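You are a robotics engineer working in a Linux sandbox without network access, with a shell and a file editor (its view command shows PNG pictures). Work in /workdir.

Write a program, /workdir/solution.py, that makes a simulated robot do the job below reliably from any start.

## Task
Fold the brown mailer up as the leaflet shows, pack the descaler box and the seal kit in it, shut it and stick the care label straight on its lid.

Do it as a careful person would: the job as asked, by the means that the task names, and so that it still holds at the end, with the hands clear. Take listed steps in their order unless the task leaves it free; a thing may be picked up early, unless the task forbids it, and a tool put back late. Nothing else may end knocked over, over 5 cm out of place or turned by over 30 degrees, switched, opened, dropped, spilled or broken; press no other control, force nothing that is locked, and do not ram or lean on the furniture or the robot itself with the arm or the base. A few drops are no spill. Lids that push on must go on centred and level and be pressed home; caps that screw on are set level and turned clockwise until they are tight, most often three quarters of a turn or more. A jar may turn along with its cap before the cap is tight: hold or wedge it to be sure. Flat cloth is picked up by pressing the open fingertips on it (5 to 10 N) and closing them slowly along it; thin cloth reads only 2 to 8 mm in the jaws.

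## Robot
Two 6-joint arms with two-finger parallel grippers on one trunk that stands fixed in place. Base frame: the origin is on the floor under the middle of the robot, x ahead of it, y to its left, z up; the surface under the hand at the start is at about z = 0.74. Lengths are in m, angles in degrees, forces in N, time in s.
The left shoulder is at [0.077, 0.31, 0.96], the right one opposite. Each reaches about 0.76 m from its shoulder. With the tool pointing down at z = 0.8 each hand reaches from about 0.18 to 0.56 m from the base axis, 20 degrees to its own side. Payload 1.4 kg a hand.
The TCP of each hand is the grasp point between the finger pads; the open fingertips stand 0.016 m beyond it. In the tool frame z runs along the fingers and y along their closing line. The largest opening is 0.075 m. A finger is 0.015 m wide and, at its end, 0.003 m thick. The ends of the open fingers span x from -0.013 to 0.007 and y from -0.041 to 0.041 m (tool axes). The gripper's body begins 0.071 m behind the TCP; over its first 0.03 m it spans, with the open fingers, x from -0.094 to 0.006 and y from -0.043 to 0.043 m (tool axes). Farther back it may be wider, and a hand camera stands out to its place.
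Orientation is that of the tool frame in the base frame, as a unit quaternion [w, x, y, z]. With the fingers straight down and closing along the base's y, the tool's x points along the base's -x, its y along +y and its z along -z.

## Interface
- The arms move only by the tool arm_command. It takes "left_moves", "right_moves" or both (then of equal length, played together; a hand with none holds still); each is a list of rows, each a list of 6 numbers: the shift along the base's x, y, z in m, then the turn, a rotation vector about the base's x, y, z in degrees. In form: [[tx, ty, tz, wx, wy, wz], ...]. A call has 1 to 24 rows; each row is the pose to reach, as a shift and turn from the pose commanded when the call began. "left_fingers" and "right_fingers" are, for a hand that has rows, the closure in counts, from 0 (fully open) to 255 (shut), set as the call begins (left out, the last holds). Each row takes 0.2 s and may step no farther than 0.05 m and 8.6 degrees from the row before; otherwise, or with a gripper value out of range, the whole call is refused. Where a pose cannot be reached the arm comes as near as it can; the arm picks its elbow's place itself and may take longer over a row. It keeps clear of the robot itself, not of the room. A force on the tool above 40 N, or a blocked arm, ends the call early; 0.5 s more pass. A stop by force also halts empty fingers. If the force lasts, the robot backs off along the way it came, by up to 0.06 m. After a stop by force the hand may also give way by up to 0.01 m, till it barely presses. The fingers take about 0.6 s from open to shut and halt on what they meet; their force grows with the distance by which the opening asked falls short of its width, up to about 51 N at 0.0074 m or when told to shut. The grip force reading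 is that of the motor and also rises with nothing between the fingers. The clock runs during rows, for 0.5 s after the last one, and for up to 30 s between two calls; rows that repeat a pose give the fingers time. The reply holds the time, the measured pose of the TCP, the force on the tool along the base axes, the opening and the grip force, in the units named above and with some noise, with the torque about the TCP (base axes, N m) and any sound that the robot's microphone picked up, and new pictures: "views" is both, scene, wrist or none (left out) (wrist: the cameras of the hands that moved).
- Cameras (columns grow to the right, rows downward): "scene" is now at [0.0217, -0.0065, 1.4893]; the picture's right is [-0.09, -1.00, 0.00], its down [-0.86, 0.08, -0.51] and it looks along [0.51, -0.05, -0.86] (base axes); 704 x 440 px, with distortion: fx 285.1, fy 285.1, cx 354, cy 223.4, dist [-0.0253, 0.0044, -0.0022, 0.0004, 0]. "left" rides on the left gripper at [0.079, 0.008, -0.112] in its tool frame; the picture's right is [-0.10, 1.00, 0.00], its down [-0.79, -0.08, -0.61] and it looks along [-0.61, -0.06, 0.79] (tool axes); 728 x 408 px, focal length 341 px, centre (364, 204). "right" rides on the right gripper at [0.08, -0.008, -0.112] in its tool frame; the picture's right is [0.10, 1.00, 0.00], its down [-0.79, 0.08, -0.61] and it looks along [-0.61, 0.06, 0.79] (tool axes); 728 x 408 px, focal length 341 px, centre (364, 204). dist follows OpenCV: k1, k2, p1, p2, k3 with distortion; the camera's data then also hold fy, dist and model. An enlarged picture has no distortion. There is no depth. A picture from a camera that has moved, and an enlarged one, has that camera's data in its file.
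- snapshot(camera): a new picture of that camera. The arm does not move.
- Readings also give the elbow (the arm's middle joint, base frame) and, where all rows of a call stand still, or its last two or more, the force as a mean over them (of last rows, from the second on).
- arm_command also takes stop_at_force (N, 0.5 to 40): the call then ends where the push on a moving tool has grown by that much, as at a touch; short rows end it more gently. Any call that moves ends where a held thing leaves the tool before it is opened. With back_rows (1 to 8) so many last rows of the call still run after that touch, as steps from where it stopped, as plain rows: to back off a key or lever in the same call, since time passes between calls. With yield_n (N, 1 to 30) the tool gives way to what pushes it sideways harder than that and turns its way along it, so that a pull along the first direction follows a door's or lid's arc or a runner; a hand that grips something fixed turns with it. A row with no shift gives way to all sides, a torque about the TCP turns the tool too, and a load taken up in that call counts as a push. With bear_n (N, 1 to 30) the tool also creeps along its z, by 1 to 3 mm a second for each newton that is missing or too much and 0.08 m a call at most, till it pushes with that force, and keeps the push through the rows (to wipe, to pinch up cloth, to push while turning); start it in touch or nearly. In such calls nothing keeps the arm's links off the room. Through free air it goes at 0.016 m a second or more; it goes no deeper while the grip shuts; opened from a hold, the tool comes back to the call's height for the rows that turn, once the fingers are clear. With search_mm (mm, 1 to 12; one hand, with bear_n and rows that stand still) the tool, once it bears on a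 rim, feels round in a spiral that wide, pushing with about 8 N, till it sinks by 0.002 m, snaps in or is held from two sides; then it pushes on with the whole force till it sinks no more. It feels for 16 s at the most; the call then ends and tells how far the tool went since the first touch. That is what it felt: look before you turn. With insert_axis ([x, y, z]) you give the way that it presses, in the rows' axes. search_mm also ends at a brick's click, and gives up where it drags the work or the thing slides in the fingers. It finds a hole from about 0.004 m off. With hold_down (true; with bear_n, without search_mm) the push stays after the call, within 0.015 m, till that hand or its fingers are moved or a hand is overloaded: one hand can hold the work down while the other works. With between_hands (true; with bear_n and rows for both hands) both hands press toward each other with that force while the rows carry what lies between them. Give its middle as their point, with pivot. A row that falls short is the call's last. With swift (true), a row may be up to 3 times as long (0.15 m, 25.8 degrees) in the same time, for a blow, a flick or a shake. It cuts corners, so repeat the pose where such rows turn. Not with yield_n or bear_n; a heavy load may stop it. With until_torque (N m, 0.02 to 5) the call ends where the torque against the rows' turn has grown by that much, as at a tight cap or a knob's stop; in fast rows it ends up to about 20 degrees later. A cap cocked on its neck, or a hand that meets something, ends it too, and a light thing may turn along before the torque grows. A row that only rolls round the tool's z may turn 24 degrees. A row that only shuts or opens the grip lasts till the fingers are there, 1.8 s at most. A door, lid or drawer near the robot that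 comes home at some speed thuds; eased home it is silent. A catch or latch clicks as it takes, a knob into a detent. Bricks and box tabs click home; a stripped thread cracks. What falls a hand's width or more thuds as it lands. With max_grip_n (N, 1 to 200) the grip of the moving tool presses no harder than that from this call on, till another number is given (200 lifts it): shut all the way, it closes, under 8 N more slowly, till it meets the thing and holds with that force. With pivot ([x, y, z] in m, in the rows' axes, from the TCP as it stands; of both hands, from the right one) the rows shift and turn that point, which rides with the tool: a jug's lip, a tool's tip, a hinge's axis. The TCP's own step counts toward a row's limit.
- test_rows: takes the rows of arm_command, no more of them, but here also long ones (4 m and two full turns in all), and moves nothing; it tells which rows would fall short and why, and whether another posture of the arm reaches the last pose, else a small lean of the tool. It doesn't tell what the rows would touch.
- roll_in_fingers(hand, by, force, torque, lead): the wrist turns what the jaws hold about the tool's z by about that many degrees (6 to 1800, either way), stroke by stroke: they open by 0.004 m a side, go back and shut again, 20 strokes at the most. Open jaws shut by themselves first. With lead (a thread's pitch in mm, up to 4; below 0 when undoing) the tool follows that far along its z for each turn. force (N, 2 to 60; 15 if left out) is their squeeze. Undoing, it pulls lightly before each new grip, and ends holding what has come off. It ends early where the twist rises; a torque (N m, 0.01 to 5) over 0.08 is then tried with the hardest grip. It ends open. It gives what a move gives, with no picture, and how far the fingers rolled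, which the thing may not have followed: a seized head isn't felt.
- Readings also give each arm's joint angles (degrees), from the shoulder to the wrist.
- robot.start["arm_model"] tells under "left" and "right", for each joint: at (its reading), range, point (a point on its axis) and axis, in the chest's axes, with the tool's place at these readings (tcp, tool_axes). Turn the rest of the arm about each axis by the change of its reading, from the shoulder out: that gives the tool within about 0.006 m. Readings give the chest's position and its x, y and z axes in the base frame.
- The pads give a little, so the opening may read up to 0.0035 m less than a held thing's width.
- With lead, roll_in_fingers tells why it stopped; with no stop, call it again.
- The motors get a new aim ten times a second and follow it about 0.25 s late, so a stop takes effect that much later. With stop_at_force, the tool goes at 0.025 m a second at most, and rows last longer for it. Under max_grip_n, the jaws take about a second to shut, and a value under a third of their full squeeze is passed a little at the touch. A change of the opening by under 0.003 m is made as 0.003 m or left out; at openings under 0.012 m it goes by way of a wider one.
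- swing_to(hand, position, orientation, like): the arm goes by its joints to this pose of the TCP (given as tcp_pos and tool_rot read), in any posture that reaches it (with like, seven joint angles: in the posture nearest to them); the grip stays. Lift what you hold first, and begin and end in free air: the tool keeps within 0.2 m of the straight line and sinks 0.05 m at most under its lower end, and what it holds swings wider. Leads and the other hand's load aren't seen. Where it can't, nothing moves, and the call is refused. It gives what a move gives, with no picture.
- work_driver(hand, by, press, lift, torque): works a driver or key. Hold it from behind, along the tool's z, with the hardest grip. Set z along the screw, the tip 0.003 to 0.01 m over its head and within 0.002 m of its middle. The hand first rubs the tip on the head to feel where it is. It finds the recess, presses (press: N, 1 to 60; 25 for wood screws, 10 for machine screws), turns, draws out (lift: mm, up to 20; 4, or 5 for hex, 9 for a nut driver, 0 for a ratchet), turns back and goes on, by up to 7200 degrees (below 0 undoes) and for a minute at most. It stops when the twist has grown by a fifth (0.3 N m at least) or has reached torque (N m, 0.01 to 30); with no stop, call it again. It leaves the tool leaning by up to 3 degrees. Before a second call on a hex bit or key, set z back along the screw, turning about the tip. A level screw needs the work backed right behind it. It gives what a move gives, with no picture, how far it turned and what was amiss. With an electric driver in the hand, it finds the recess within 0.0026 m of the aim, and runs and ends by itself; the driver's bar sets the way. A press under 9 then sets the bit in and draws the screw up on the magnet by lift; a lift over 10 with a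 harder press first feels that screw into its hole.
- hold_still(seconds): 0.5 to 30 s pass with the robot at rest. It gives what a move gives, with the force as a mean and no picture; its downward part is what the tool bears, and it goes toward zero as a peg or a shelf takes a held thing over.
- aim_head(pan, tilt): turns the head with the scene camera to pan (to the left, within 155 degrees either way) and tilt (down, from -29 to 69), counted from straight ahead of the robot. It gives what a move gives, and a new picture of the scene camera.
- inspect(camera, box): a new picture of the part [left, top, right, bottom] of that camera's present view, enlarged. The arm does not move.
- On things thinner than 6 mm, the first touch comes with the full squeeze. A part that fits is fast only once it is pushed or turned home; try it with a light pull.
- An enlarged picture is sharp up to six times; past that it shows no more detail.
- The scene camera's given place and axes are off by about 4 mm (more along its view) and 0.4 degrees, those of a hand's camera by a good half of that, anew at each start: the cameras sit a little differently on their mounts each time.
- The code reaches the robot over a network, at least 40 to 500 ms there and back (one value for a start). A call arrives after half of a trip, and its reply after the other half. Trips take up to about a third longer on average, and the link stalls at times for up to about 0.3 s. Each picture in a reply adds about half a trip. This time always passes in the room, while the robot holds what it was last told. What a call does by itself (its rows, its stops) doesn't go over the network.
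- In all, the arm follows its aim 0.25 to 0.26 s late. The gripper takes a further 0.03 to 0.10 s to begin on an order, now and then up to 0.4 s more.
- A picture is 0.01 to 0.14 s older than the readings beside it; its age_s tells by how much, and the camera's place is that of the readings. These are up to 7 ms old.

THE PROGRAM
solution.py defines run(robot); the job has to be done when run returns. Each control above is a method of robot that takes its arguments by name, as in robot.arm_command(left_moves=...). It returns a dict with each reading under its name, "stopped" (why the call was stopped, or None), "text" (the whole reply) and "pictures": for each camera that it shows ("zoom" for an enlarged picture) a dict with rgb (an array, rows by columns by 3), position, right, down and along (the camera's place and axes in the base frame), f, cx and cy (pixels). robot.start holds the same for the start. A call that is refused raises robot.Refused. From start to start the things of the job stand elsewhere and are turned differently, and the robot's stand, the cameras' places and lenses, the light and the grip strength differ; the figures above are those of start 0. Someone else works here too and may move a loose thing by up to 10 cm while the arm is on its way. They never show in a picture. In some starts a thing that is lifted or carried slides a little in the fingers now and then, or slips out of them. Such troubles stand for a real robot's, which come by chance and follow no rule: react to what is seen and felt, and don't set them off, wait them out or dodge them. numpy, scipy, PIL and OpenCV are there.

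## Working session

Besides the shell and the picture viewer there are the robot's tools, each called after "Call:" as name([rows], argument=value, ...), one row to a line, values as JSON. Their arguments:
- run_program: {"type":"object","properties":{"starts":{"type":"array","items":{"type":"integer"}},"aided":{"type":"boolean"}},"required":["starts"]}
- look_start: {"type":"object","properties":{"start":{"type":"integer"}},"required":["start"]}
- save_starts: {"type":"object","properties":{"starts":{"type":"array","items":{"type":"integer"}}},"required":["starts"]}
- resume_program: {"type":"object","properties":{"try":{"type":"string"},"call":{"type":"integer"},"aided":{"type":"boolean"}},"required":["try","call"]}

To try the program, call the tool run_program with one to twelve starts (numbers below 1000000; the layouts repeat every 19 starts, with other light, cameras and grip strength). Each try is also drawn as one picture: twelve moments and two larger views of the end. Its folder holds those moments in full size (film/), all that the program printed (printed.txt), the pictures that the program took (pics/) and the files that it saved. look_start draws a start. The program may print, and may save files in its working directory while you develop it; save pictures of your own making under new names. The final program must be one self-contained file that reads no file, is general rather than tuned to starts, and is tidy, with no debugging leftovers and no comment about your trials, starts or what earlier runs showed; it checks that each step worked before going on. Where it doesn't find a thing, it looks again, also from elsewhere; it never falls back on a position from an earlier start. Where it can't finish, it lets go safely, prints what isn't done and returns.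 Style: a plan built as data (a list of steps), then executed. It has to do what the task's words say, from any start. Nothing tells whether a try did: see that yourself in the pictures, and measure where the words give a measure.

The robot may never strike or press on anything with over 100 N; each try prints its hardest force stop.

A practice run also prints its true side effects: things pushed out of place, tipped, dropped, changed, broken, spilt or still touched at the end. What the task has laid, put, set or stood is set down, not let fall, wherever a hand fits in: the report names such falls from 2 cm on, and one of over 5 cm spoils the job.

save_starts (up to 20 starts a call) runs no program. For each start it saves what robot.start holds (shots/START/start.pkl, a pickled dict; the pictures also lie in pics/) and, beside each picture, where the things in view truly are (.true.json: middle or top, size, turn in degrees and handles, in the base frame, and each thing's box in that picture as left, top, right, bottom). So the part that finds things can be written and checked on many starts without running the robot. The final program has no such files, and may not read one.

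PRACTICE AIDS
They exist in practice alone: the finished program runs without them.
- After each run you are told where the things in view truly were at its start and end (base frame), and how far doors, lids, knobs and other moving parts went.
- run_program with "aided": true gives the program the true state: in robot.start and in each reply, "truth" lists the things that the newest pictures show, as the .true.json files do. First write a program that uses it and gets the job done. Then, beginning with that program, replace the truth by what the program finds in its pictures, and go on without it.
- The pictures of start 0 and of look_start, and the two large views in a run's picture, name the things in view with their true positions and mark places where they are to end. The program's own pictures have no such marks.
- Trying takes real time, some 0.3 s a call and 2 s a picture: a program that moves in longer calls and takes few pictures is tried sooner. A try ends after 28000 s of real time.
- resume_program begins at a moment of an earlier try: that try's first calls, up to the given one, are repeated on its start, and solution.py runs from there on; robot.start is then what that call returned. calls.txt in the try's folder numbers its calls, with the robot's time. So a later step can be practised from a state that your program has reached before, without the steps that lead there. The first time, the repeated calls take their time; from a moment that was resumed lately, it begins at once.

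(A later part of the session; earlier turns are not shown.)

```bash
cd /workdir; cat src/a_geometry.py src/d_vision.py
```

```text
"""Folds a card mailer with two arms, packs it, shuts it and sticks a label on its lid.

Lengths are in mm, with z counted from the table top, and angles in degrees.
The mailer's frame has u along its length to the right and v toward its lid.
"""
import re
from collections import namedtuple
from contextlib import suppress
from copy import copy
from itertools import islice

import cv2
import numpy as np
from scipy.ndimage import distance_transform_edt, map_coordinates
from scipy.optimize import least_squares
from scipy.spatial.transform import Rotation

RIGHT, LEFT = 1, -1
HAND = {RIGHT: "right", LEFT: "left"}


class Trouble(Exception):
    """Something keeps a step from going on."""


class OutOfReach(Trouble):
    """A movement was not begun, since a hand cannot reach all of it."""


# ---------------------------------------------------------------- geometry

def vec(*values):
    return np.array(values, float)


X, Y, Z = np.eye(3)
TABLE_TOP = vec(0, 0, 740)


def sin(degrees):
    return np.sin(np.radians(degrees))


def cos(degrees):
    return np.cos(np.radians(degrees))


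def wrap(degrees, period=360):
    return (degrees + period / 2) % period - period / 2


def heading(direction):
    return np.degrees(np.arctan2(direction[..., 1], direction[..., 0]))


def turn(axis, degrees):
    """Rotation matrix about a unit axis, or a stack of them for an array of angles."""
    cross = np.array([[0, -axis[2], axis[1]], [axis[2], 0, -axis[0]], [-axis[1], axis[0], 0]])
    angle = np.radians(degrees)[..., None, None]
    return np.eye(3) + np.sin(angle) * cross + (1 - np.cos(angle)) * (cross @ cross)


def from_rotvec(degrees):
    return Rotation.from_rotvec(np.radians(degrees)).as_matrix()


def to_rotvec(matrix):
    return np.degrees(Rotation.from_matrix(matrix).as_rotvec())


def apply(matrices, vectors):
    return (matrices @ vectors[..., None])[..., 0]


def grid(*axes):
    return np.stack(np.meshgrid(*axes, indexing="ij"), -1).reshape(-1, len(axes)).astype(float)


def edge_blends(faces, spacing):
    """Weights that turn the corners of polygons into evenly spaced points on their edges, and the edges' directions."""
    ends = np.cumsum([len(face) for face in faces])
    corners, following = np.concatenate(faces), np.arange(ends[-1]) + 1
    following[ends - 1] = np.r_[0, ends[:-1]]
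    edges = corners[following] - corners
    lengths = np.linalg.norm(edges, axis=1)
    counts = np.int32(lengths / spacing) * (lengths > 2 * spacing)
    edge = np.repeat(np.arange(len(corners)), counts)
    share = np.concatenate([(np.arange(count) + .5) / max(count, 1) for count in counts])[:, None]
    unit = np.eye(len(corners))
    return unit[edge] * (1 - share) + unit[following[edge]] * share, edges[edge] / lengths[edge, None]


def rectangle(length, width, z=0):
    return vec((-1, -1, 1), (1, -1, 1), (1, 1, 1), (-1, 1, 1)) * (length / 2, width / 2, z)


class Frame:
    """A place and a heading on the table."""

    def __init__(self, x, y, yaw):
        self.pose = vec(x, y, wrap(yaw))
        self.origin, self.yaw, self.axes = vec(x, y, 0), wrap(yaw), turn(Z, yaw)

    def out(self, points):
        return self.origin + np.asarray(points) @ self.axes.T

    def into(self, points):
        return (np.asarray(points) - self.origin) @ self.axes

    def shifted(self, u, v, yaw=0):
        return Frame(*self.out((u, v, 0))[:2], self.yaw + yaw)

    def gap_to(self, other):
        """How far apart two frames are, with a degree counted as 2 mm."""
        return max(np.linalg.norm(self.origin - other.origin), 2 * abs(wrap(self.yaw - other.yaw)))


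AHEAD = Frame(0, 0, -90)


class View(namedtuple("View", "rgb place axes focal centre distortion")):
    """A picture with the camera that took it."""

    @classmethod
    def of(cls, picture):
        axes = np.array([picture["right"], picture["down"], picture["along"]], float).T
        return cls(picture["rgb"], np.array(picture["position"]) * 1000 - TABLE_TOP, axes,
                   vec(picture["f"], picture.get("fy", picture["f"])), vec(picture["cx"], picture["cy"]),
                   picture.get("dist"))

    def moved(self, change):
        return self._replace(place=self.place + change[:3], axes=from_rotvec(change[3:]) @ self.axes)

    def shrunk(self, times):
        rgb = cv2.resize(self.rgb, None, fx=1 / times, fy=1 / times, interpolation=cv2.INTER_AREA)
        return self._replace(rgb=rgb, focal=self.focal / times, centre=self.centre / times)

    def onto(self, pixels, z):
        """Where the rays of these pixels come to a height, leaving distortion aside."""
        rays = np.column_stack([(pixels - self.centre) / self.focal, np.ones(len(pixels))]) @ self.axes.T
        return self.place + rays * ((z - self.place[2]) / np.minimum(rays[:, 2:], -.01))

    def project(self, points):
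        seen = (points - self.place) @ self.axes
        x, y = np.moveaxis(seen[..., :2] / np.maximum(seen[..., 2:], 1), -1, 0)
        if self.distortion is not None:
            k1, k2, p1, p2, k3 = self.distortion
            r2 = x * x + y * y
            gain = 1 + r2 * (k1 + r2 * (k2 + r2 * k3))
            x, y = (x * gain + 2 * p1 * x * y + p2 * (r2 + 2 * x * x),
                    y * gain + p1 * (r2 + 2 * y * y) + 2 * p2 * x * y)
        return self.centre + self.focal * np.stack([x, y], -1)

    def sample(self, image, pixels):
        """The image's values at these pixels; nan outside the picture."""
        return map_coordinates(image, [pixels[..., 1] - .5, pixels[..., 0] - .5], order=1, cval=np.nan)


# ---------------------------------------------------------------- the mailer's blank

Panel = namedtuple("Panel", "parent hinge axis corners")
EAR = [(78.4, 47.8), (115.5, 47.8), (119.8, 52), (119.8, 86.8), (95, 101.4), (78.4, 102.4)]
WING = [(72.8, 106), (80, 106.9), (89, 110), (97.5, 115.5), (106, 123), (114, 132.5), (122.5, 144),
        (122.5, 171.5), (72.8, 189)]
TUCK = [(68.7, 194), (68.7, 225), (67, 233.5), (62.3, 240.6), (55, 245.3), (46.7, 247)]
NOTCH = [(0, -93.6), (5.2, -95), (9, -98.7), (10.3, -103.8), (78.4, -103.8)]
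HALF_CARD = .75


def flat(corners, side=RIGHT):
    return np.array([(side * u, v, 0) for u, v in corners], float)


def symmetric(right_half):
    left_half = [corner for corner in right_half[::-1] if corner[0]]
    return np.vstack([flat(right_half), flat(left_half, LEFT)])


def part(name, side):
    return f"{HAND[side]} {name}"


def make_panels():
    panels = {
        "floor": Panel(None, None, None, symmetric([(80.6, -46), (80.6, 46)])),
        "front wall": Panel("floor", -46 * Y, -X, symmetric(NOTCH + [(78.4, -46)])),
        "back wall": Panel("floor", 46 * Y, X, symmetric([(78.4, 46), (78.4, 103.8)])),
        "lid": Panel("back wall", 103.8 * Y, X, symmetric([(72.8, 103.8), (72.8, 194)])),
        "tuck flap": Panel("lid", 194 * Y, X, symmetric(TUCK))}
    for side in HAND:
        for name, parent, u, corners in (
                ("front ear", "front wall", 78.4, [(u, -v) for u, v in EAR]),
                ("back ear", "back wall", 78.4, EAR),
                ("lid wing", "lid", 72.8, WING),
                ("outer wall", "floor", 80.6, [(80.6, -46.8), (138.7, -46.8), (138.7, 46.8), (80.6, 46.8)]),
                ("wall top", part("outer wall", side), 138.7,
                 [(138.7, -43.7), (143.7, -43.5), (143.7, 43.5), (138.7, 43.7)]),
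                ("inner wall", part("wall top", side), 143.7,
                 [(143.7, -43.5), (199.6, -41), (199.6, 41), (143.7, 43.5)])):
            panels[part(name, side)] = Panel(parent, side * u * X, -side * Y, flat(corners, side))
    return panels


PANELS = make_panels()
BLANK = HALF_CARD * Z + symmetric(
    NOTCH + [(u, -v) for u, v in EAR[:0:-1]]
    + [(115.5, -46.8), (138.7, -46.8), (138.7, -43.7), (199.6, -41), (199.6, 41), (138.7, 43.7), (138.7, 46.8),
       (115.5, 46.8)] + EAR[1:] + WING[1:] + [(72.8, 194)] + TUCK)
BLANK_MIDDLE = vec(0, 45, 0)


def placements(angles):
    """Rotation and shift of each panel when the creases stand at these angles."""
    placed = {"floor": (np.eye(3), HALF_CARD * Z)}
    for name, panel in PANELS.items():
        if panel.parent:
            rotation, shift = placed[panel.parent]
            folded = rotation @ turn(panel.axis, angles.get(name, 0))
            placed[name] = folded, shift + (rotation - folded) @ panel.hinge
    return placed


# ---------------------------------------------------------------- seeing

Hues = namedtuple("Hues", "warm pink light")
Block = namedtuple("Block", "length width height")
Found = namedtuple("Found", "frame bottom share")
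NOT_FOUND = Found(None, 0, 0)
GOODS, BOARD = Block(78, 48, 18), Block(170, 110, 8)
CREASE_RANGES = {"wall": (0, 115), "lid": (-20, 95), "flap": (-5, 115), "ear": (-40, 130), "wing": (-30, 130)}
LABEL, FEEDER, LABEL_TO_FEEDER = Block(80, 46, 0), Block(120, 118, 75), 60


def hues(view, table=(0, 0, 0)):
    """Log colour ratios against the table's: card is warm, white and red are pink, green is the opposite."""
    red, green, blue = np.moveaxis(np.log(cv2.GaussianBlur(view.rgb.astype(np.float32), (0, 0), .7) + 8), -1, 0)
    return Hues((red - blue) / 2 - table[0], (red + blue) / 2 - green - table[1], green - table[2])


def table_hue(view):
    """The commonest colour in front of the robot."""
    pixels = view.project(grid(np.arange(330, 620, 8), np.arange(-450, 450, 8), [0]))
    samples = np.column_stack([view.sample(image, pixels) for image in hues(view)])
    samples = samples[samples[:, 2] > np.nanpercentile(samples[:, 2], 80) - .5]
    votes = (np.linalg.norm(samples[::20, None, :2] - samples[:, :2], axis=2) < .025).sum(1)
    return np.median(samples[np.linalg.norm(samples[:, :2] - samples[::20][votes.argmax(), :2], axis=1) < .03], 0)


def ramp(values, middle, width):
    return np.clip((values - middle) / width, -1, 1)


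def card_evidence(seen):
    """1 on card, -1 on the table, 0 on whatever may hide either."""
    lit = (seen.light > -1) | ((seen.warm > .15) & (seen.pink < .05))
    return ramp(seen.warm, .075, .04) * (lit & (np.abs(seen.pink) < .04 + np.abs(seen.warm) / 4))


def lit_warmth(view):
    seen = hues(view)
    return np.where(seen.light > 4.2, seen.warm, np.nan)


def block_faces(frame, block, bottom):
    low, high = (frame.out(rectangle(block.length, block.width, z)) for z in (bottom, bottom + block.height))
    return [high] + [vec(low[k - 1], low[k], high[k], high[k - 1]) for k in range(4 if block.height else 0)]


def mailer_faces(frame, angles):
    return [frame.out(PANELS[name].corners @ rotation.T + shift) for name, (rotation, shift) in placements(angles).items()]


def cover(view, faces):
    """The pixels that these faces fill."""
    mask = np.zeros(view.rgb.shape[:2], np.uint8)
    pixels = np.int32(8 * np.clip(view.project(np.concatenate(faces)) - .5, -9999, 9999))
    for corners in np.split(pixels, np.cumsum([len(face) for face in faces[:-1]])):
        cv2.fillPoly(mask, [corners], 1, shift=3)
    return mask


def overlap(view, evidence, faces):
    mask = cover(view, faces)
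    return cv2.mean(evidence, mask)[0] * cv2.countNonZero(mask)


def climb(score, start, steps, scales=(4, 2, 1)):
    """Pattern search for the highest score."""
    best, top, changes = start, score(start), np.diag(steps)[np.flatnonzero(steps)]
    for scale in scales:
        last = None
        while top != last:
            last = top
            for change in scale * np.vstack([changes, -changes]):
                while (value := score(best + change)) > top:
                    best, top = best + change, value
    return best, top


def rim_samples(view, faces):
    """Points on the outer rim of the faces as blends of their corners, with outward normals in the picture."""
    corners, mask = np.concatenate(faces), cover(view, faces).astype(np.float32)
    blends, directions = edge_blends(faces, 3)
    points = blends @ corners
    pixels = view.project(points)
    normals = (view.project(points + directions) - pixels) @ vec((0, -1), (1, 0))
    normals /= np.linalg.norm(normals, axis=1, keepdims=True) + 1e-9
    outward = view.sample(mask, pixels - 2.5 * normals) - view.sample(mask, pixels + 2.5 * normals)
    keep = np.abs(outward) > .7
    return blends[keep], normals[keep] * np.sign(outward[keep, None])


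Fit = namedtuple("Fit", "values matches share information")


def fit_rim(image, contrast, model, guess, spread, reaches):
    """Fits a model's rim to the places where the image drops, seeking within ever fewer pixels of it.

    The model turns values into a view and faces.
    """
    values, nothing = guess, Fit(guess, 0, 0, None)
    for reach in reaches:
        view, faces = model(values)
        blends, normals = rim_samples(view, faces)
        pixels = view.project(blends @ np.concatenate(faces))
        offsets = np.arange(-reach - 2, reach + 2.1, .5)
        profiles = view.sample(image, pixels[:, None] + normals[:, None] * offsets[:, None])
        drops = np.nan_to_num(profiles[:, :-8] - profiles[:, 8:])
        peaks, found = drops.argmax(1)[:, None], drops.max(1) > contrast
        if found.sum() < 20:
            return nothing
        weights = np.maximum(drops - .6 * drops.max(1, keepdims=True), 1e-9) * (np.abs(np.arange(drops.shape[1]) - peaks) < 8)
        targets = pixels + normals * (weights @ offsets[4:-4] / weights.sum(1))[:, None]

        def misfit(trial):
            view, faces = model(trial)
            gaps = ((view.project(blends @ np.concatenate(faces)) - targets) * normals).sum(1)
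            return np.r_[gaps[found], (trial - guess) / spread]

        result = least_squares(misfit, values, loss="cauchy", f_scale=max(.5, reach / 6), max_nfev=20)
        values = result.x
    matches = int((np.abs(result.fun[:-len(guess)]) < 1.2).sum())
    return Fit(values, matches, matches / len(found), result.jac.T @ result.jac)


def blobs(view, mask, z, area):
    """Frames along the long sides of the patches in a mask that have about this area at this height."""
    contours, _ = cv2.findContours(cv2.morphologyEx(np.uint8(mask), cv2.MORPH_CLOSE, np.ones((3, 3))),
                                   cv2.RETR_LIST, cv2.CHAIN_APPROX_SIMPLE)
    frames = []
    for contour in contours:
        centre, sides, yaw = cv2.minAreaRect(np.float32(view.onto(contour[:, 0] + .5, z)[:, :2]))
        if .4 < sides[0] * sides[1] / area < 2.5:
            frames.append(Frame(*centre, yaw + 90 * (sides[0] < sides[1])))
    return frames


def bare_table(seen):
    pink = seen.pink - .1 * np.maximum(seen.light, 0)  # Bright patches come out paler.
    return np.uint8((np.abs(seen.warm) < .075) & (np.abs(pink + .02) < .06) & (seen.light > -1))


def outline(mask, least_area):
    """The filled convex outline round the wide patches of a mask."""
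    _, regions, sizes, _ = cv2.connectedComponentsWithStats(cv2.morphologyEx(mask, cv2.MORPH_OPEN, np.ones((5, 5))))
    wide = cv2.findNonZero(np.uint8((regions > 0) & (sizes[regions, cv2.CC_STAT_AREA] > least_area)))
    if wide is None:
        raise Trouble("the table is not to be seen")
    return cv2.fillConvexPoly(0 * mask, cv2.convexHull(wide), 1)


def densest(view, evidence, width, z):
    """Yields the places on the table, well apart, where the evidence is strongest over so many pixels."""
    places = grid(np.arange(250, 700, 10), np.arange(-600, 450, 10), [z])
    density = np.nan_to_num(view.sample(cv2.blur(evidence, (width, width)), view.project(places)), nan=-1)
    while True:
        place = places[density.argmax()]
        density[np.linalg.norm(places - place, axis=1) < 110] = -1
        yield place


def find_blank(view, table):
    """The flat blank, wherever it lies and however it is turned."""
    small, warmth, blank = view.shrunk(2), lit_warmth(view), BLANK - BLANK_MIDDLE
    seen = hues(small, table)
    evidence = np.where(outline(bare_table(seen), 300), card_evidence(seen), np.float32(-.3))
    middle = next(densest(small, evidence, 35, 0))
    found = sorted((climb(lambda pose: overlap(small, evidence, [Frame(*pose).out(blank)]), vec(*middle[:2], yaw), (4, 4, 2))
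                    for yaw in range(0, 360, 20)), key=lambda each: -each[1])
    fits = [fit_rim(warmth, .06, lambda pose: (view, [Frame(*pose).out(blank)]), pose, vec(20, 20, 10), (8, 4, 2))
            for pose, _ in found[:8]]
    best = max(fits, key=lambda fit: fit.matches)
    return Found(Frame(*best.values).shifted(*-BLANK_MIDDLE[:2]), 0, best.share)


def fit_block(view, image, contrast, pose, block, bottom, height_doubt):
    fit = fit_rim(image, contrast, lambda values: (view, block_faces(Frame(*values[:3]), block, values[3])),
                  vec(*pose, bottom), vec(20, 20, 20, height_doubt), (12, 6, 3))
    return Found(Frame(*fit.values[:3]), fit.values[3], fit.share)


def find_goods(view, table, pinkness, near, reach, height_doubt=.1, hidden=0):
    """The red (pinkness 1) or green (-1) one of the goods, lying flat within reach of a point and at about its height."""
    bottom = near[2]
    colour = np.where(hidden, np.nan, pinkness * hues(view, table).pink)
    evidence = np.nan_to_num(ramp(colour, .12, .05) + .3)
    found = [climb(lambda pose: overlap(view, evidence, block_faces(Frame(*pose), GOODS, bottom)), seed.pose, (1, 1, 2))
             for seed in blobs(view, evidence > .3, bottom + GOODS.height, GOODS.length * GOODS.width)
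             if np.linalg.norm(seed.origin - near) < reach]
    return max((fit_block(view, colour, .07, pose, GOODS, bottom, height_doubt) for pose, _ in found),
               key=lambda each: each.share, default=NOT_FOUND)


def feeder_of(label):
    return label.shifted(0, LABEL_TO_FEEDER)


def whiteness(view):
    """Brightness in blue as a share of the brightest patch's, with the label's print wiped out."""
    blue = cv2.morphologyEx(cv2.GaussianBlur(view.rgb[..., 2].astype(np.float32), (0, 0), .7), cv2.MORPH_CLOSE, np.ones((7, 7)))
    return blue / np.percentile(blue, 99.7)


def refind_label(view, frame, height, height_doubt):
    """The label, lying level near where it is expected."""
    white = whiteness(view)
    evidence = ramp(white, .84, .07)
    pose, _ = climb(lambda pose: overlap(view, evidence, block_faces(Frame(*pose), LABEL, height)), frame.pose, (1, 1, 1))
    return fit_block(view, white, .1, pose, LABEL, height, height_doubt)


def find_label(view, table):
    """The white label on its dark feeder, with v toward the feeder."""
    seen = hues(view, table)
    white = np.where(seen.light < -.45, ramp(seen.light, -.45, .2), np.maximum(ramp(seen.pink, .02, .02), -.3))
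    dark = -ramp(seen.light, -.55, .2)

    def score(pose):
        label = block_faces(Frame(*pose), LABEL, FEEDER.height)
        return overlap(view, white - dark, label) + overlap(view, dark, label + block_faces(feeder_of(Frame(*pose)), FEEDER, 0))

    found = []
    for feeder in islice(densest(view, dark * outline(bare_table(seen), 1200), 50, FEEDER.height), 4):
        climbs = [climb(score, Frame(*feeder[:2], yaw).shifted(0, -LABEL_TO_FEEDER).pose, (1, 1, 1), (8, 3, 1))
                  for yaw in range(0, 360, 45)]
        found += [refind_label(view, Frame(*pose), FEEDER.height, .1) for pose, _ in sorted(climbs, key=lambda each: -each[1])[:3]]
    return max(found, key=lambda each: each.share)


def sharpness(view):
    """High on the edges and corrugated rims of the card, a little below zero on its faces."""
    slope = np.tanh(np.hypot(*np.gradient(hues(view).light)) / .08)
    return 2 * cv2.GaussianBlur(slope, (0, 0), 1.3) - cv2.GaussianBlur(slope, (0, 0), 5) - .25


def visible_edges(view, faces):
    lines = np.zeros(view.rgb.shape[:2], np.uint8)
    for face in sorted(faces, key=lambda face: -np.linalg.norm(face.mean(0) - view.place)):
        corners = [np.int32(8 * np.clip(view.project(face) - .5, -9999, 9999))]
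        cv2.polylines(cv2.fillPoly(lines, corners, 0, shift=3), corners, True, 1, 2, shift=3)
    return lines


def card_on_table(view, table, on_table):
    """Card evidence for the pixels that have the table top behind them."""
    rows, columns = view.rgb.shape[:2]
    pixels = grid(np.arange(rows), np.arange(columns))[:, ::-1] + .5
    return card_evidence(hues(view, table)) * on_table(view.onto(pixels, 0)).reshape(rows, columns)


def find_mailer(view, table, on_table, frame, angles, worked, locked):
    """The mailer near where it was, with the creases just worked on as expected or anywhere else.

    Returns its frame, its angles and how well card fills its outline.
    """
    small, edges = view.shrunk(2), sharpness(view)
    evidence = card_on_table(small, table, on_table)
    loose = worked + [name for name in angles if name not in worked and name not in locked]
    ranges = [CREASE_RANGES[name.split()[-1]] for name in worked]
    usual = vec(*frame.pose, *(angles[name] for name in loose))

    def angles_of(values):
        return {**angles, **dict(zip(loose, values[3:]))}

    def faces(values):
        return mailer_faces(Frame(*values[:3]), angles_of(values))

    def score(values):
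        if any(not low <= angle <= high for angle, (low, high) in zip(values[3:], ranges)):
            return -np.inf
        shape = faces(values)
        return overlap(small, evidence, shape) + (edges[visible_edges(view, shape) > 0].sum() - np.abs(values - usual)[3:].sum()) / 2

    values = usual
    for _ in range(2):
        values, _ = climb(score, values, [.7, .7, .5] + [0] * len(loose), (16, 6, 2, 1))
        for index, (low, high) in enumerate(ranges, 3):
            trials = np.tile(values, ((high - low) // 3 + 1, 1))
            trials[:, index] = np.linspace(low, high, len(trials))
            values = max([values, *trials], key=score)
    values, _ = climb(score, values, [.5, .5, .3] + [1.5] * len(loose), (2, 1))
    values = fit_rim(lit_warmth(view), .06, lambda values: (view, faces(values)), values, vec(3, 3, 2, *[1.5] * len(loose)), (5, 3, 2)).values
    inside = evidence[cover(small, faces(values)) > 0]
    return Frame(*values[:3]), angles_of(values), ((inside > .5).sum() - 8 * (inside < -.5).sum()) / max(len(inside), 1)


def find_moved_mailer(view, table, on_table, frame, angles):
    """Roughly where the mailer lies after it was pushed a hand's width or so."""
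    evidence, edges = card_on_table(view, table, on_table), sharpness(view)
    shape = mailer_faces(Frame(0, 0, 0), angles)

    def score(pose):
        faces = [Frame(*pose).out(face) for face in shape]
        return overlap(view, evidence, faces) + 2 * edges[visible_edges(view, faces) > 0].sum()

    seeds = sorted(frame.pose + grid(np.arange(-100, 101, 25), np.arange(-100, 101, 25), [-30, 0, 30]), key=score)
    return Frame(*max((climb(score, seed, (2, 2, 2)) for seed in seeds[-6:]), key=lambda found: found[1])[0])
```

```bash
cd /workdir; cat src/z_dev.py; cat tools/lg.py tools/vl.py tools/L.py
```

```text
# ---- development harness
import pickle, time, traceback, os
np.set_printoptions(precision=1, suppress=True, linewidth=200)
SHORT = lambda n: ''.join(w[0] for w in n.split()) if ' ' in n else n
DEV = dict(calls=0, looks=[], t0=time.time(), log=[], step='')
def T(rig): return {t['name']: t for t in rig.reply_any.get('truth') or []} if hasattr(rig, 'reply_any') else {}
_call = Rig.call
def call(self, name, **k):
    DEV['calls'] += 1; r = _call(self, name, **k); self.reply_any = {'truth': r.get('truth')} if name != 'test_rows' else getattr(self, 'reply_any', {})
    extra = name != 'test_rows' and [l for l in r.get('text', '').split('\n') if re.search('heard|short|reach|meet|leant|stopped in', l)]
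    if name == 'test_rows' and 'would fall short' in r['text']: print(' (eased)', end='')
    if extra: print('   !', DEV['calls'], ' / '.join(extra)[:230])
    DEV['log'].append((DEV['calls'], DEV['step'], name, {a: b for a, b in k.items() if 'moves' not in a}, {a: b for a, b in r.items() if a not in ('pictures',)}, {s: self.arms[s].true_pose(self.read_joints(s)) for s in HAND}, {s: self.arms[s].true_pose(self.joints[s]) for s in HAND}))
    for t in r.get('truth') or []:
        if 'centre' in t and not t['name'].startswith('brown mailer ') and t['name'] in ('brown mailer', 'seal kit', 'descaler box', 'care label', 'care set board', 'label feeder'):
            c = np.array(t['centre']) * 1000; o = DEV.setdefault('where', {}).get(t['name']); DEV['where'][t['name']] = c; DEV.setdefault('first', {}).setdefault(t['name'], c); DEV.setdefault('last', {})[t['name']] = t
            near = min(np.linalg.norm(self.reading(s)[0] + TABLE_TOP - c) for s in HAND)
            if o is not None and np.linalg.norm(c - o) > 8 and (t['name'] in ('care set board', 'label feeder') or near > 40) and not ('slide' in DEV['step'] and t['name'] == 'brown mailer' and name == 'arm_command' and len(k) > 3): DEV.setdefault('moved', []).append(f"#{DEV['calls']} {t['name']} {(c - o).round()} near {near:.0f} in {DEV['step']}")
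    DEV.setdefault('angles', {}).update(true_angles(T(self)))
    return r
Rig.call = call
def true_angles(t):
    a = {n: t['brown mailer ' + n] for n in PANELS if 'brown mailer ' + n in t}
    return {n: v['now'] for n, v in a.items() if 'now' in v}
_fm = find_mailer
def find_mailer(view, table, on_table, frame, expected, loose, locked):
    t0 = time.time(); out = _fm(view, table, on_table, frame, expected, loose, locked); t = T(DEV['job'].rig); ta = DEV.get('angles', {}); m = t.get('brown mailer')
    e = vec(*(out[0].origin[:2] - np.array(m['centre'][:2]) * 1000), wrap(out[0].yaw - m['yaw'])) if m else None
    print(f"  #{DEV['calls']} {out[0].pose} e{e} s{out[2]:.2f}", ' '.join(f"{SHORT(n)}={out[1].get(n, 0):.0f}/{ta.get(n, np.nan):.0f}" for n in PANELS if n in loose or abs(ta.get(n, out[1].get(n, 0)) - out[1].get(n, 0)) > (13 if 'inner' in n or 'top' in n else 6)))
    DEV['looks'].append(dict(call=DEV['calls'], step=DEV['step'], view=tuple(view), table=table, frame=frame.pose, expected=expected, former=dict(DEV['job'].angles), loose=loose, locked=set(locked), truth=t, out=(out[0].pose, out[1], out[2])))
    return out
_Room = Room.__init__
def room_init(self, view, table, mailer, goods, label):
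    goods = list(goods); _Room(self, view, table, mailer, goods, label)
    DEV.setdefault('rooms', []).append(dict(view=tuple(view), table=table, frame=DEV['job'].frame.pose, goods=[g.pose for g in goods], label=label and label.pose, truth=T(DEV['job'].rig)))
Room.__init__ = room_init
_wp = Room.work_place
def work_place(self, arms, stages, now):
    g, least = _wp(self, arms, stages, now); print('  goal', g.pose, self.mailer_margins(stages[0].rim, g).round(), *(self.hand_margins(arms[s], stages[0].poses[s], g).round() for s in HAND), f'{least:.2f} now {self.work_strain(arms, stages, now):.2f}'); return g, least
def spy(cls, name, show):
    f = getattr(cls, name)
    def g(self, *a):
        r = f(self, *a); print(' ', name, show(r, *a)); return r
    setattr(cls, name, g)
spy(Job, 'lies_in_tray', lambda r, n: r); spy(Rig, 'height_over_aim', lambda r, s: round(r, 1)); spy(Job, 'peel_label', lambda r, g, l: (r, tuple(g), l.pose))
spy(Room, 'edge_to_shove', lambda r, *a: r and r.pose)
_rl = refind_label
def refind_label(view, frame, height, doubt):
    r = _rl(view, frame, height, doubt)
    if doubt != .1 or height != FEEDER.height: print('  label', frame.into(r.frame.origin), round(wrap(r.frame.yaw - frame.yaw), 1), round(r.bottom), round(r.share, 2))
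    return r
Room.work_place = work_place
_sight = Arm.sight
def sight(self, view, joints, faces):
    before = self.true_pose(joints)[0]; b = self.true_view(view, joints); ok = _sight(self, view, joints, faces)
    if ok: s = self.sightings[-1]; a = self.true_view(view, joints); d = lambda v: np.linalg.norm(s.place + s.axes @ v.axes.T @ (before - v.place) - before); print(f' cal {d(b):.1f}>{d(a):.1f}', end='')
    else: print(' cal X', end='')
    return ok
Arm.sight = sight
def plain(o):
    if isinstance(o, tuple) and hasattr(o, '_fields'): return ('NT', type(o).__name__, [plain(v) for v in o])
    if isinstance(o, (list, tuple)): return type(o)(plain(v) for v in o)
    if isinstance(o, dict): return {k: plain(v) for k, v in o.items()}
    if type(o).__name__ in ('Job', 'Rig', 'Arm', 'Room', 'Frame'): return ('OB', type(o).__name__, {k: plain(v) for k, v in o.__dict__.items() if k not in ('robot', 'reply')})
    return o
def unplain(o):
    if isinstance(o, tuple) and len(o) == 3 and isinstance(o[0], str) and o[0] == 'NT': return globals()[o[1]](*map(unplain, o[2]))
    if isinstance(o, tuple) and len(o) == 3 and isinstance(o[0], str) and o[0] == 'OB': c = globals()[o[1]]; x = c.__new__(c); x.__dict__.update(unplain(o[2])); return x
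    if isinstance(o, (list, tuple)): return type(o)(unplain(v) for v in o)
    if isinstance(o, dict): return {k: unplain(v) for k, v in o.items()}
    return o
def tr(job, *names):
    t = T(job.rig); return ' '.join(f"{n[:4]} {job.frame.into(np.array(t[n]['centre']) * 1000 - TABLE_TOP).round()} y{wrap(t[n]['yaw'] - job.frame.yaw):.0f} t{t[n]['tilt']}" for n in names or ('seal kit', 'descaler box', 'care label') if n in t)
def keep(job, tag, side=None, names=()):
    v = job.hand_view(side) if side else job.close_up(job.frame, job.angles); a = job.rig.arms[side or 1]
    pickle.dump(dict(view=tuple(v), truth=T(job.rig), frame=job.frame.pose, table=job.table, pose=a.true_pose(job.rig.read_joints(side or 1))), open(f'k_{tag}.pkl', 'wb'))
    print(' #', DEV['calls'], tag, tr(job, *names), 'w', round(job.rig.opening(-1), 1), round(job.rig.opening(1), 1))
def stepwise(job, moves, frame=None, tag=None, every=0):
    frame = frame or job.frame; n = 0
    for m in moves:
        (side, ways), = m.ways.items()
        for k, w in enumerate(ways):
            job.rig.play([m._replace(ways={side: [w]}, wait=m.wait * (k == len(ways) - 1))], frame); n += 1
            if every and n % every == 0: keep(job, f'{tag}{n}'); keep(job, f'{tag}{n}h', side)
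_bo = Job.back_off
def back_off(self): DEV.setdefault('retries', []).append(f"{DEV['calls']} {DEV['step']}"); _bo(self)
Job.back_off = back_off
def dump(job, tag): pickle.dump((DEV['step'], DEV['calls'], plain(job)), open(f"{tag}_{DEV['calls']}.pkl", 'wb'))
def steps(job, first, last):
    for s in PLAN[[first in s.task for s in PLAN].index(True):[last in s.task for s in PLAN].index(True) + 1]:
        DEV['step'] = s.task; print(s.task); s.action(job, *s.arguments)
def run(robot):
    first = 0
    if RESUME:
        task, DEV['calls'], job = pickle.load(open('/workdir/runs/' + RESUME, 'rb')); job = unplain(job); job.rig.robot, job.rig.reply = robot, robot.start
        first = [s.task for s in PLAN].index(FROM or task) + (not FROM)
        job.__dict__ = {**Job(robot).__dict__, **job.__dict__}; job.rig.__dict__ = {**Rig(robot).__dict__, **job.rig.__dict__}
    else: job = Job(robot)
    DEV['job'] = job; end = 'DONE'
    try:
        if 'experiment' in globals(): experiment(job); return
        for n, step in list(enumerate(PLAN))[first:]:
            DEV['step'] = step.task; print(f'\n[{n}] {step.task}', end=''); job.attempt(step)
            pickle.dump((step.task, DEV['calls'], plain(job)), open(f"s{n:02d}_{DEV['calls']}.pkl", 'wb'))
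            if UNTIL and UNTIL in step.task: break
    except Trouble as e: end = f'TROUBLE in [{n}] {DEV["step"]}: {e}' if 'experiment' not in globals() else f'TROUBLE {e}'
    except Exception: end = 'CRASH ' + traceback.format_exc()[-700:]
    finally:
        pickle.dump((DEV['step'], DEV['calls'], plain(job)), open(f"end_{DEV['calls']}.pkl", 'wb'))
        for l in DEV['looks'] + DEV.get('rooms', []): l['view'] = (cv2.imencode('.png', l['view'][0])[1],) + l['view'][1:]
        pickle.dump({k: DEV.get(k) for k in ('looks', 'rooms', 'log')}, open('dev.pkl', 'wb'))
        print('MOVED', *DEV.get('moved', []), sep='\n  ')
        L = DEV.get('last', {}); summary = ''
        if 'brown mailer' in L:
            m = L['brown mailer']; F = Frame(*np.array(m['centre'][:2]) * 1000, m['yaw'])
            summary = f'box {F.pose} ' + ' '.join(f"{n[:4]} {F.into(np.array(L[n]['centre']) * 1000 - TABLE_TOP).round()} y{wrap(L[n]['yaw'] - F.yaw):.0f} t{L[n]['tilt']}" for n in ('seal kit', 'descaler box', 'care label') if n in L)
            summary += ' ' + ' '.join(f'{SHORT(n)}={v:.0f}' for n, v in DEV['angles'].items() if abs(v - 90) > 3.5 and abs(v) > 2)
        print('\n' + '=' * PAD + '\n', end, 'calls', DEV['calls'], 'real', round(time.time() - DEV['t0']), 'sim', job.rig.reply['t'], 'clicks', job.rig.clicks, 'retries', DEV.get('retries', []), summary)
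# lg.py run[.start] from to : per-call log with the true angles that changed
exec(open('/workdir/tools/L.py').read())
D=dev(sys.argv[1]); a,b=int(sys.argv[2]),int(sys.argv[3]); said={}; SHORT=lambda n:''.join(w[0] for w in n.split()) if ' ' in n else n
looks=D['looks']; prev=None
for n,step,name,k,r,meas,goal in D['log']:
    t={x['name']:x for x in r.get('truth') or []}; ta=tang(t); ch={q:v for q,v in ta.items() if abs(v-said.get(q,0))>1.9}; said.update(ch)
    f=[Frame(*l['out'][0]) for l in looks if l['call']<=n]; m=t.get('brown mailer')
    if a<=n<=b and name=='arm_command':
        f=f[-1] if f else AHEAD; o=f'#{n}'
        for s in HAND:
            if prev is None or np.abs(goal[s][0]-prev[s][0]).max()>.01 or f'{HAND[s]}_fingers' in k:
                p=meas[s][0]+meas[s][1]@FINGERTIP; g=goal[s][0]+goal[s][1]@FINGERTIP
                o+=f" {HAND[s][0]}{f.into(p).round().astype(int)}e{((p-g)@f.axes).round().astype(int)}w{r[HAND[s]+'_grip_width']*1000:.0f}"
        o+=' '+' '.join(f'{SHORT(q)}={v:.0f}' for q,v in ch.items())
        if m:
            key=(*m['centre'],m['yaw'],m['tilt'])
            if key!=said.get('m'): o+=f" @{np.array(m['centre'])*1000-(0,0,741)} {m['yaw']} t{m['tilt']}"; said['m']=key
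        print(re.sub(' +',' ',o))
    prev=goal
# vl.py run call [call...]  (negative = from the end); raw with r suffix
exec(open('/workdir/tools/L.py').read())
D=dev(sys.argv[1]); ims=[]; names=[]
for a in sys.argv[2:]:
    raw=a.endswith('r'); k=int(a.rstrip('r')); l=D['looks'][k] if k<0 else [l for l in D['looks'] if l['call']==k][0]; v=vw(l)
    ims.append(draw(v,[] if raw else mailer_faces(Frame(*l['out'][0]),l['out'][1]))); names.append(l['call'])
montage(ims,2,'/workdir/scratch/m.png',1.0,names)
import pickle,sys,glob,os
src=''.join(open(f).read() for f in sorted(glob.glob('/workdir/src/[a-y]_*.py'))); exec(src)
np.set_printoptions(precision=1,suppress=True,linewidth=200)
sys.path.insert(0,'/workdir/tools'); from montage import montage
def rundir(r):
    n,_,s=str(r).partition("."); return sorted(glob.glob(f"/workdir/runs/{int(n):03d}_start"+(s or "*")))[0]
def dev(r): return pickle.load(open(rundir(r)+'/dev.pkl','rb'))
def vw(l): return View(cv2.imdecode(l['view'][0],1),*l['view'][1:])
def draw(v,faces,col=(0,0,255),im=None):
    im=v.rgb[...,::-1].copy() if im is None else im
    for f in faces: cv2.polylines(im,[np.int32((v.project(f)-.5)*8)],True,col,1,cv2.LINE_AA,3)
    return im
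def tang(t): return {n:t['brown mailer '+n]['now'] for n in PANELS if 'now' in t.get('brown mailer '+n,{})}
_z=open('/workdir/src/z_dev.py').read(); exec(_z[_z.index('def plain'):_z.index('def tr(')])
def endjob(r): return unplain(pickle.load(open(glob.glob(rundir(r)+'/end_*.pkl')[0],'rb'))[2])
def joints(arm,side,moves,F):
    p=poses_of(moves,side); return arm.joints_for(F.out(p.tcp),F.axes@p.tool)
```

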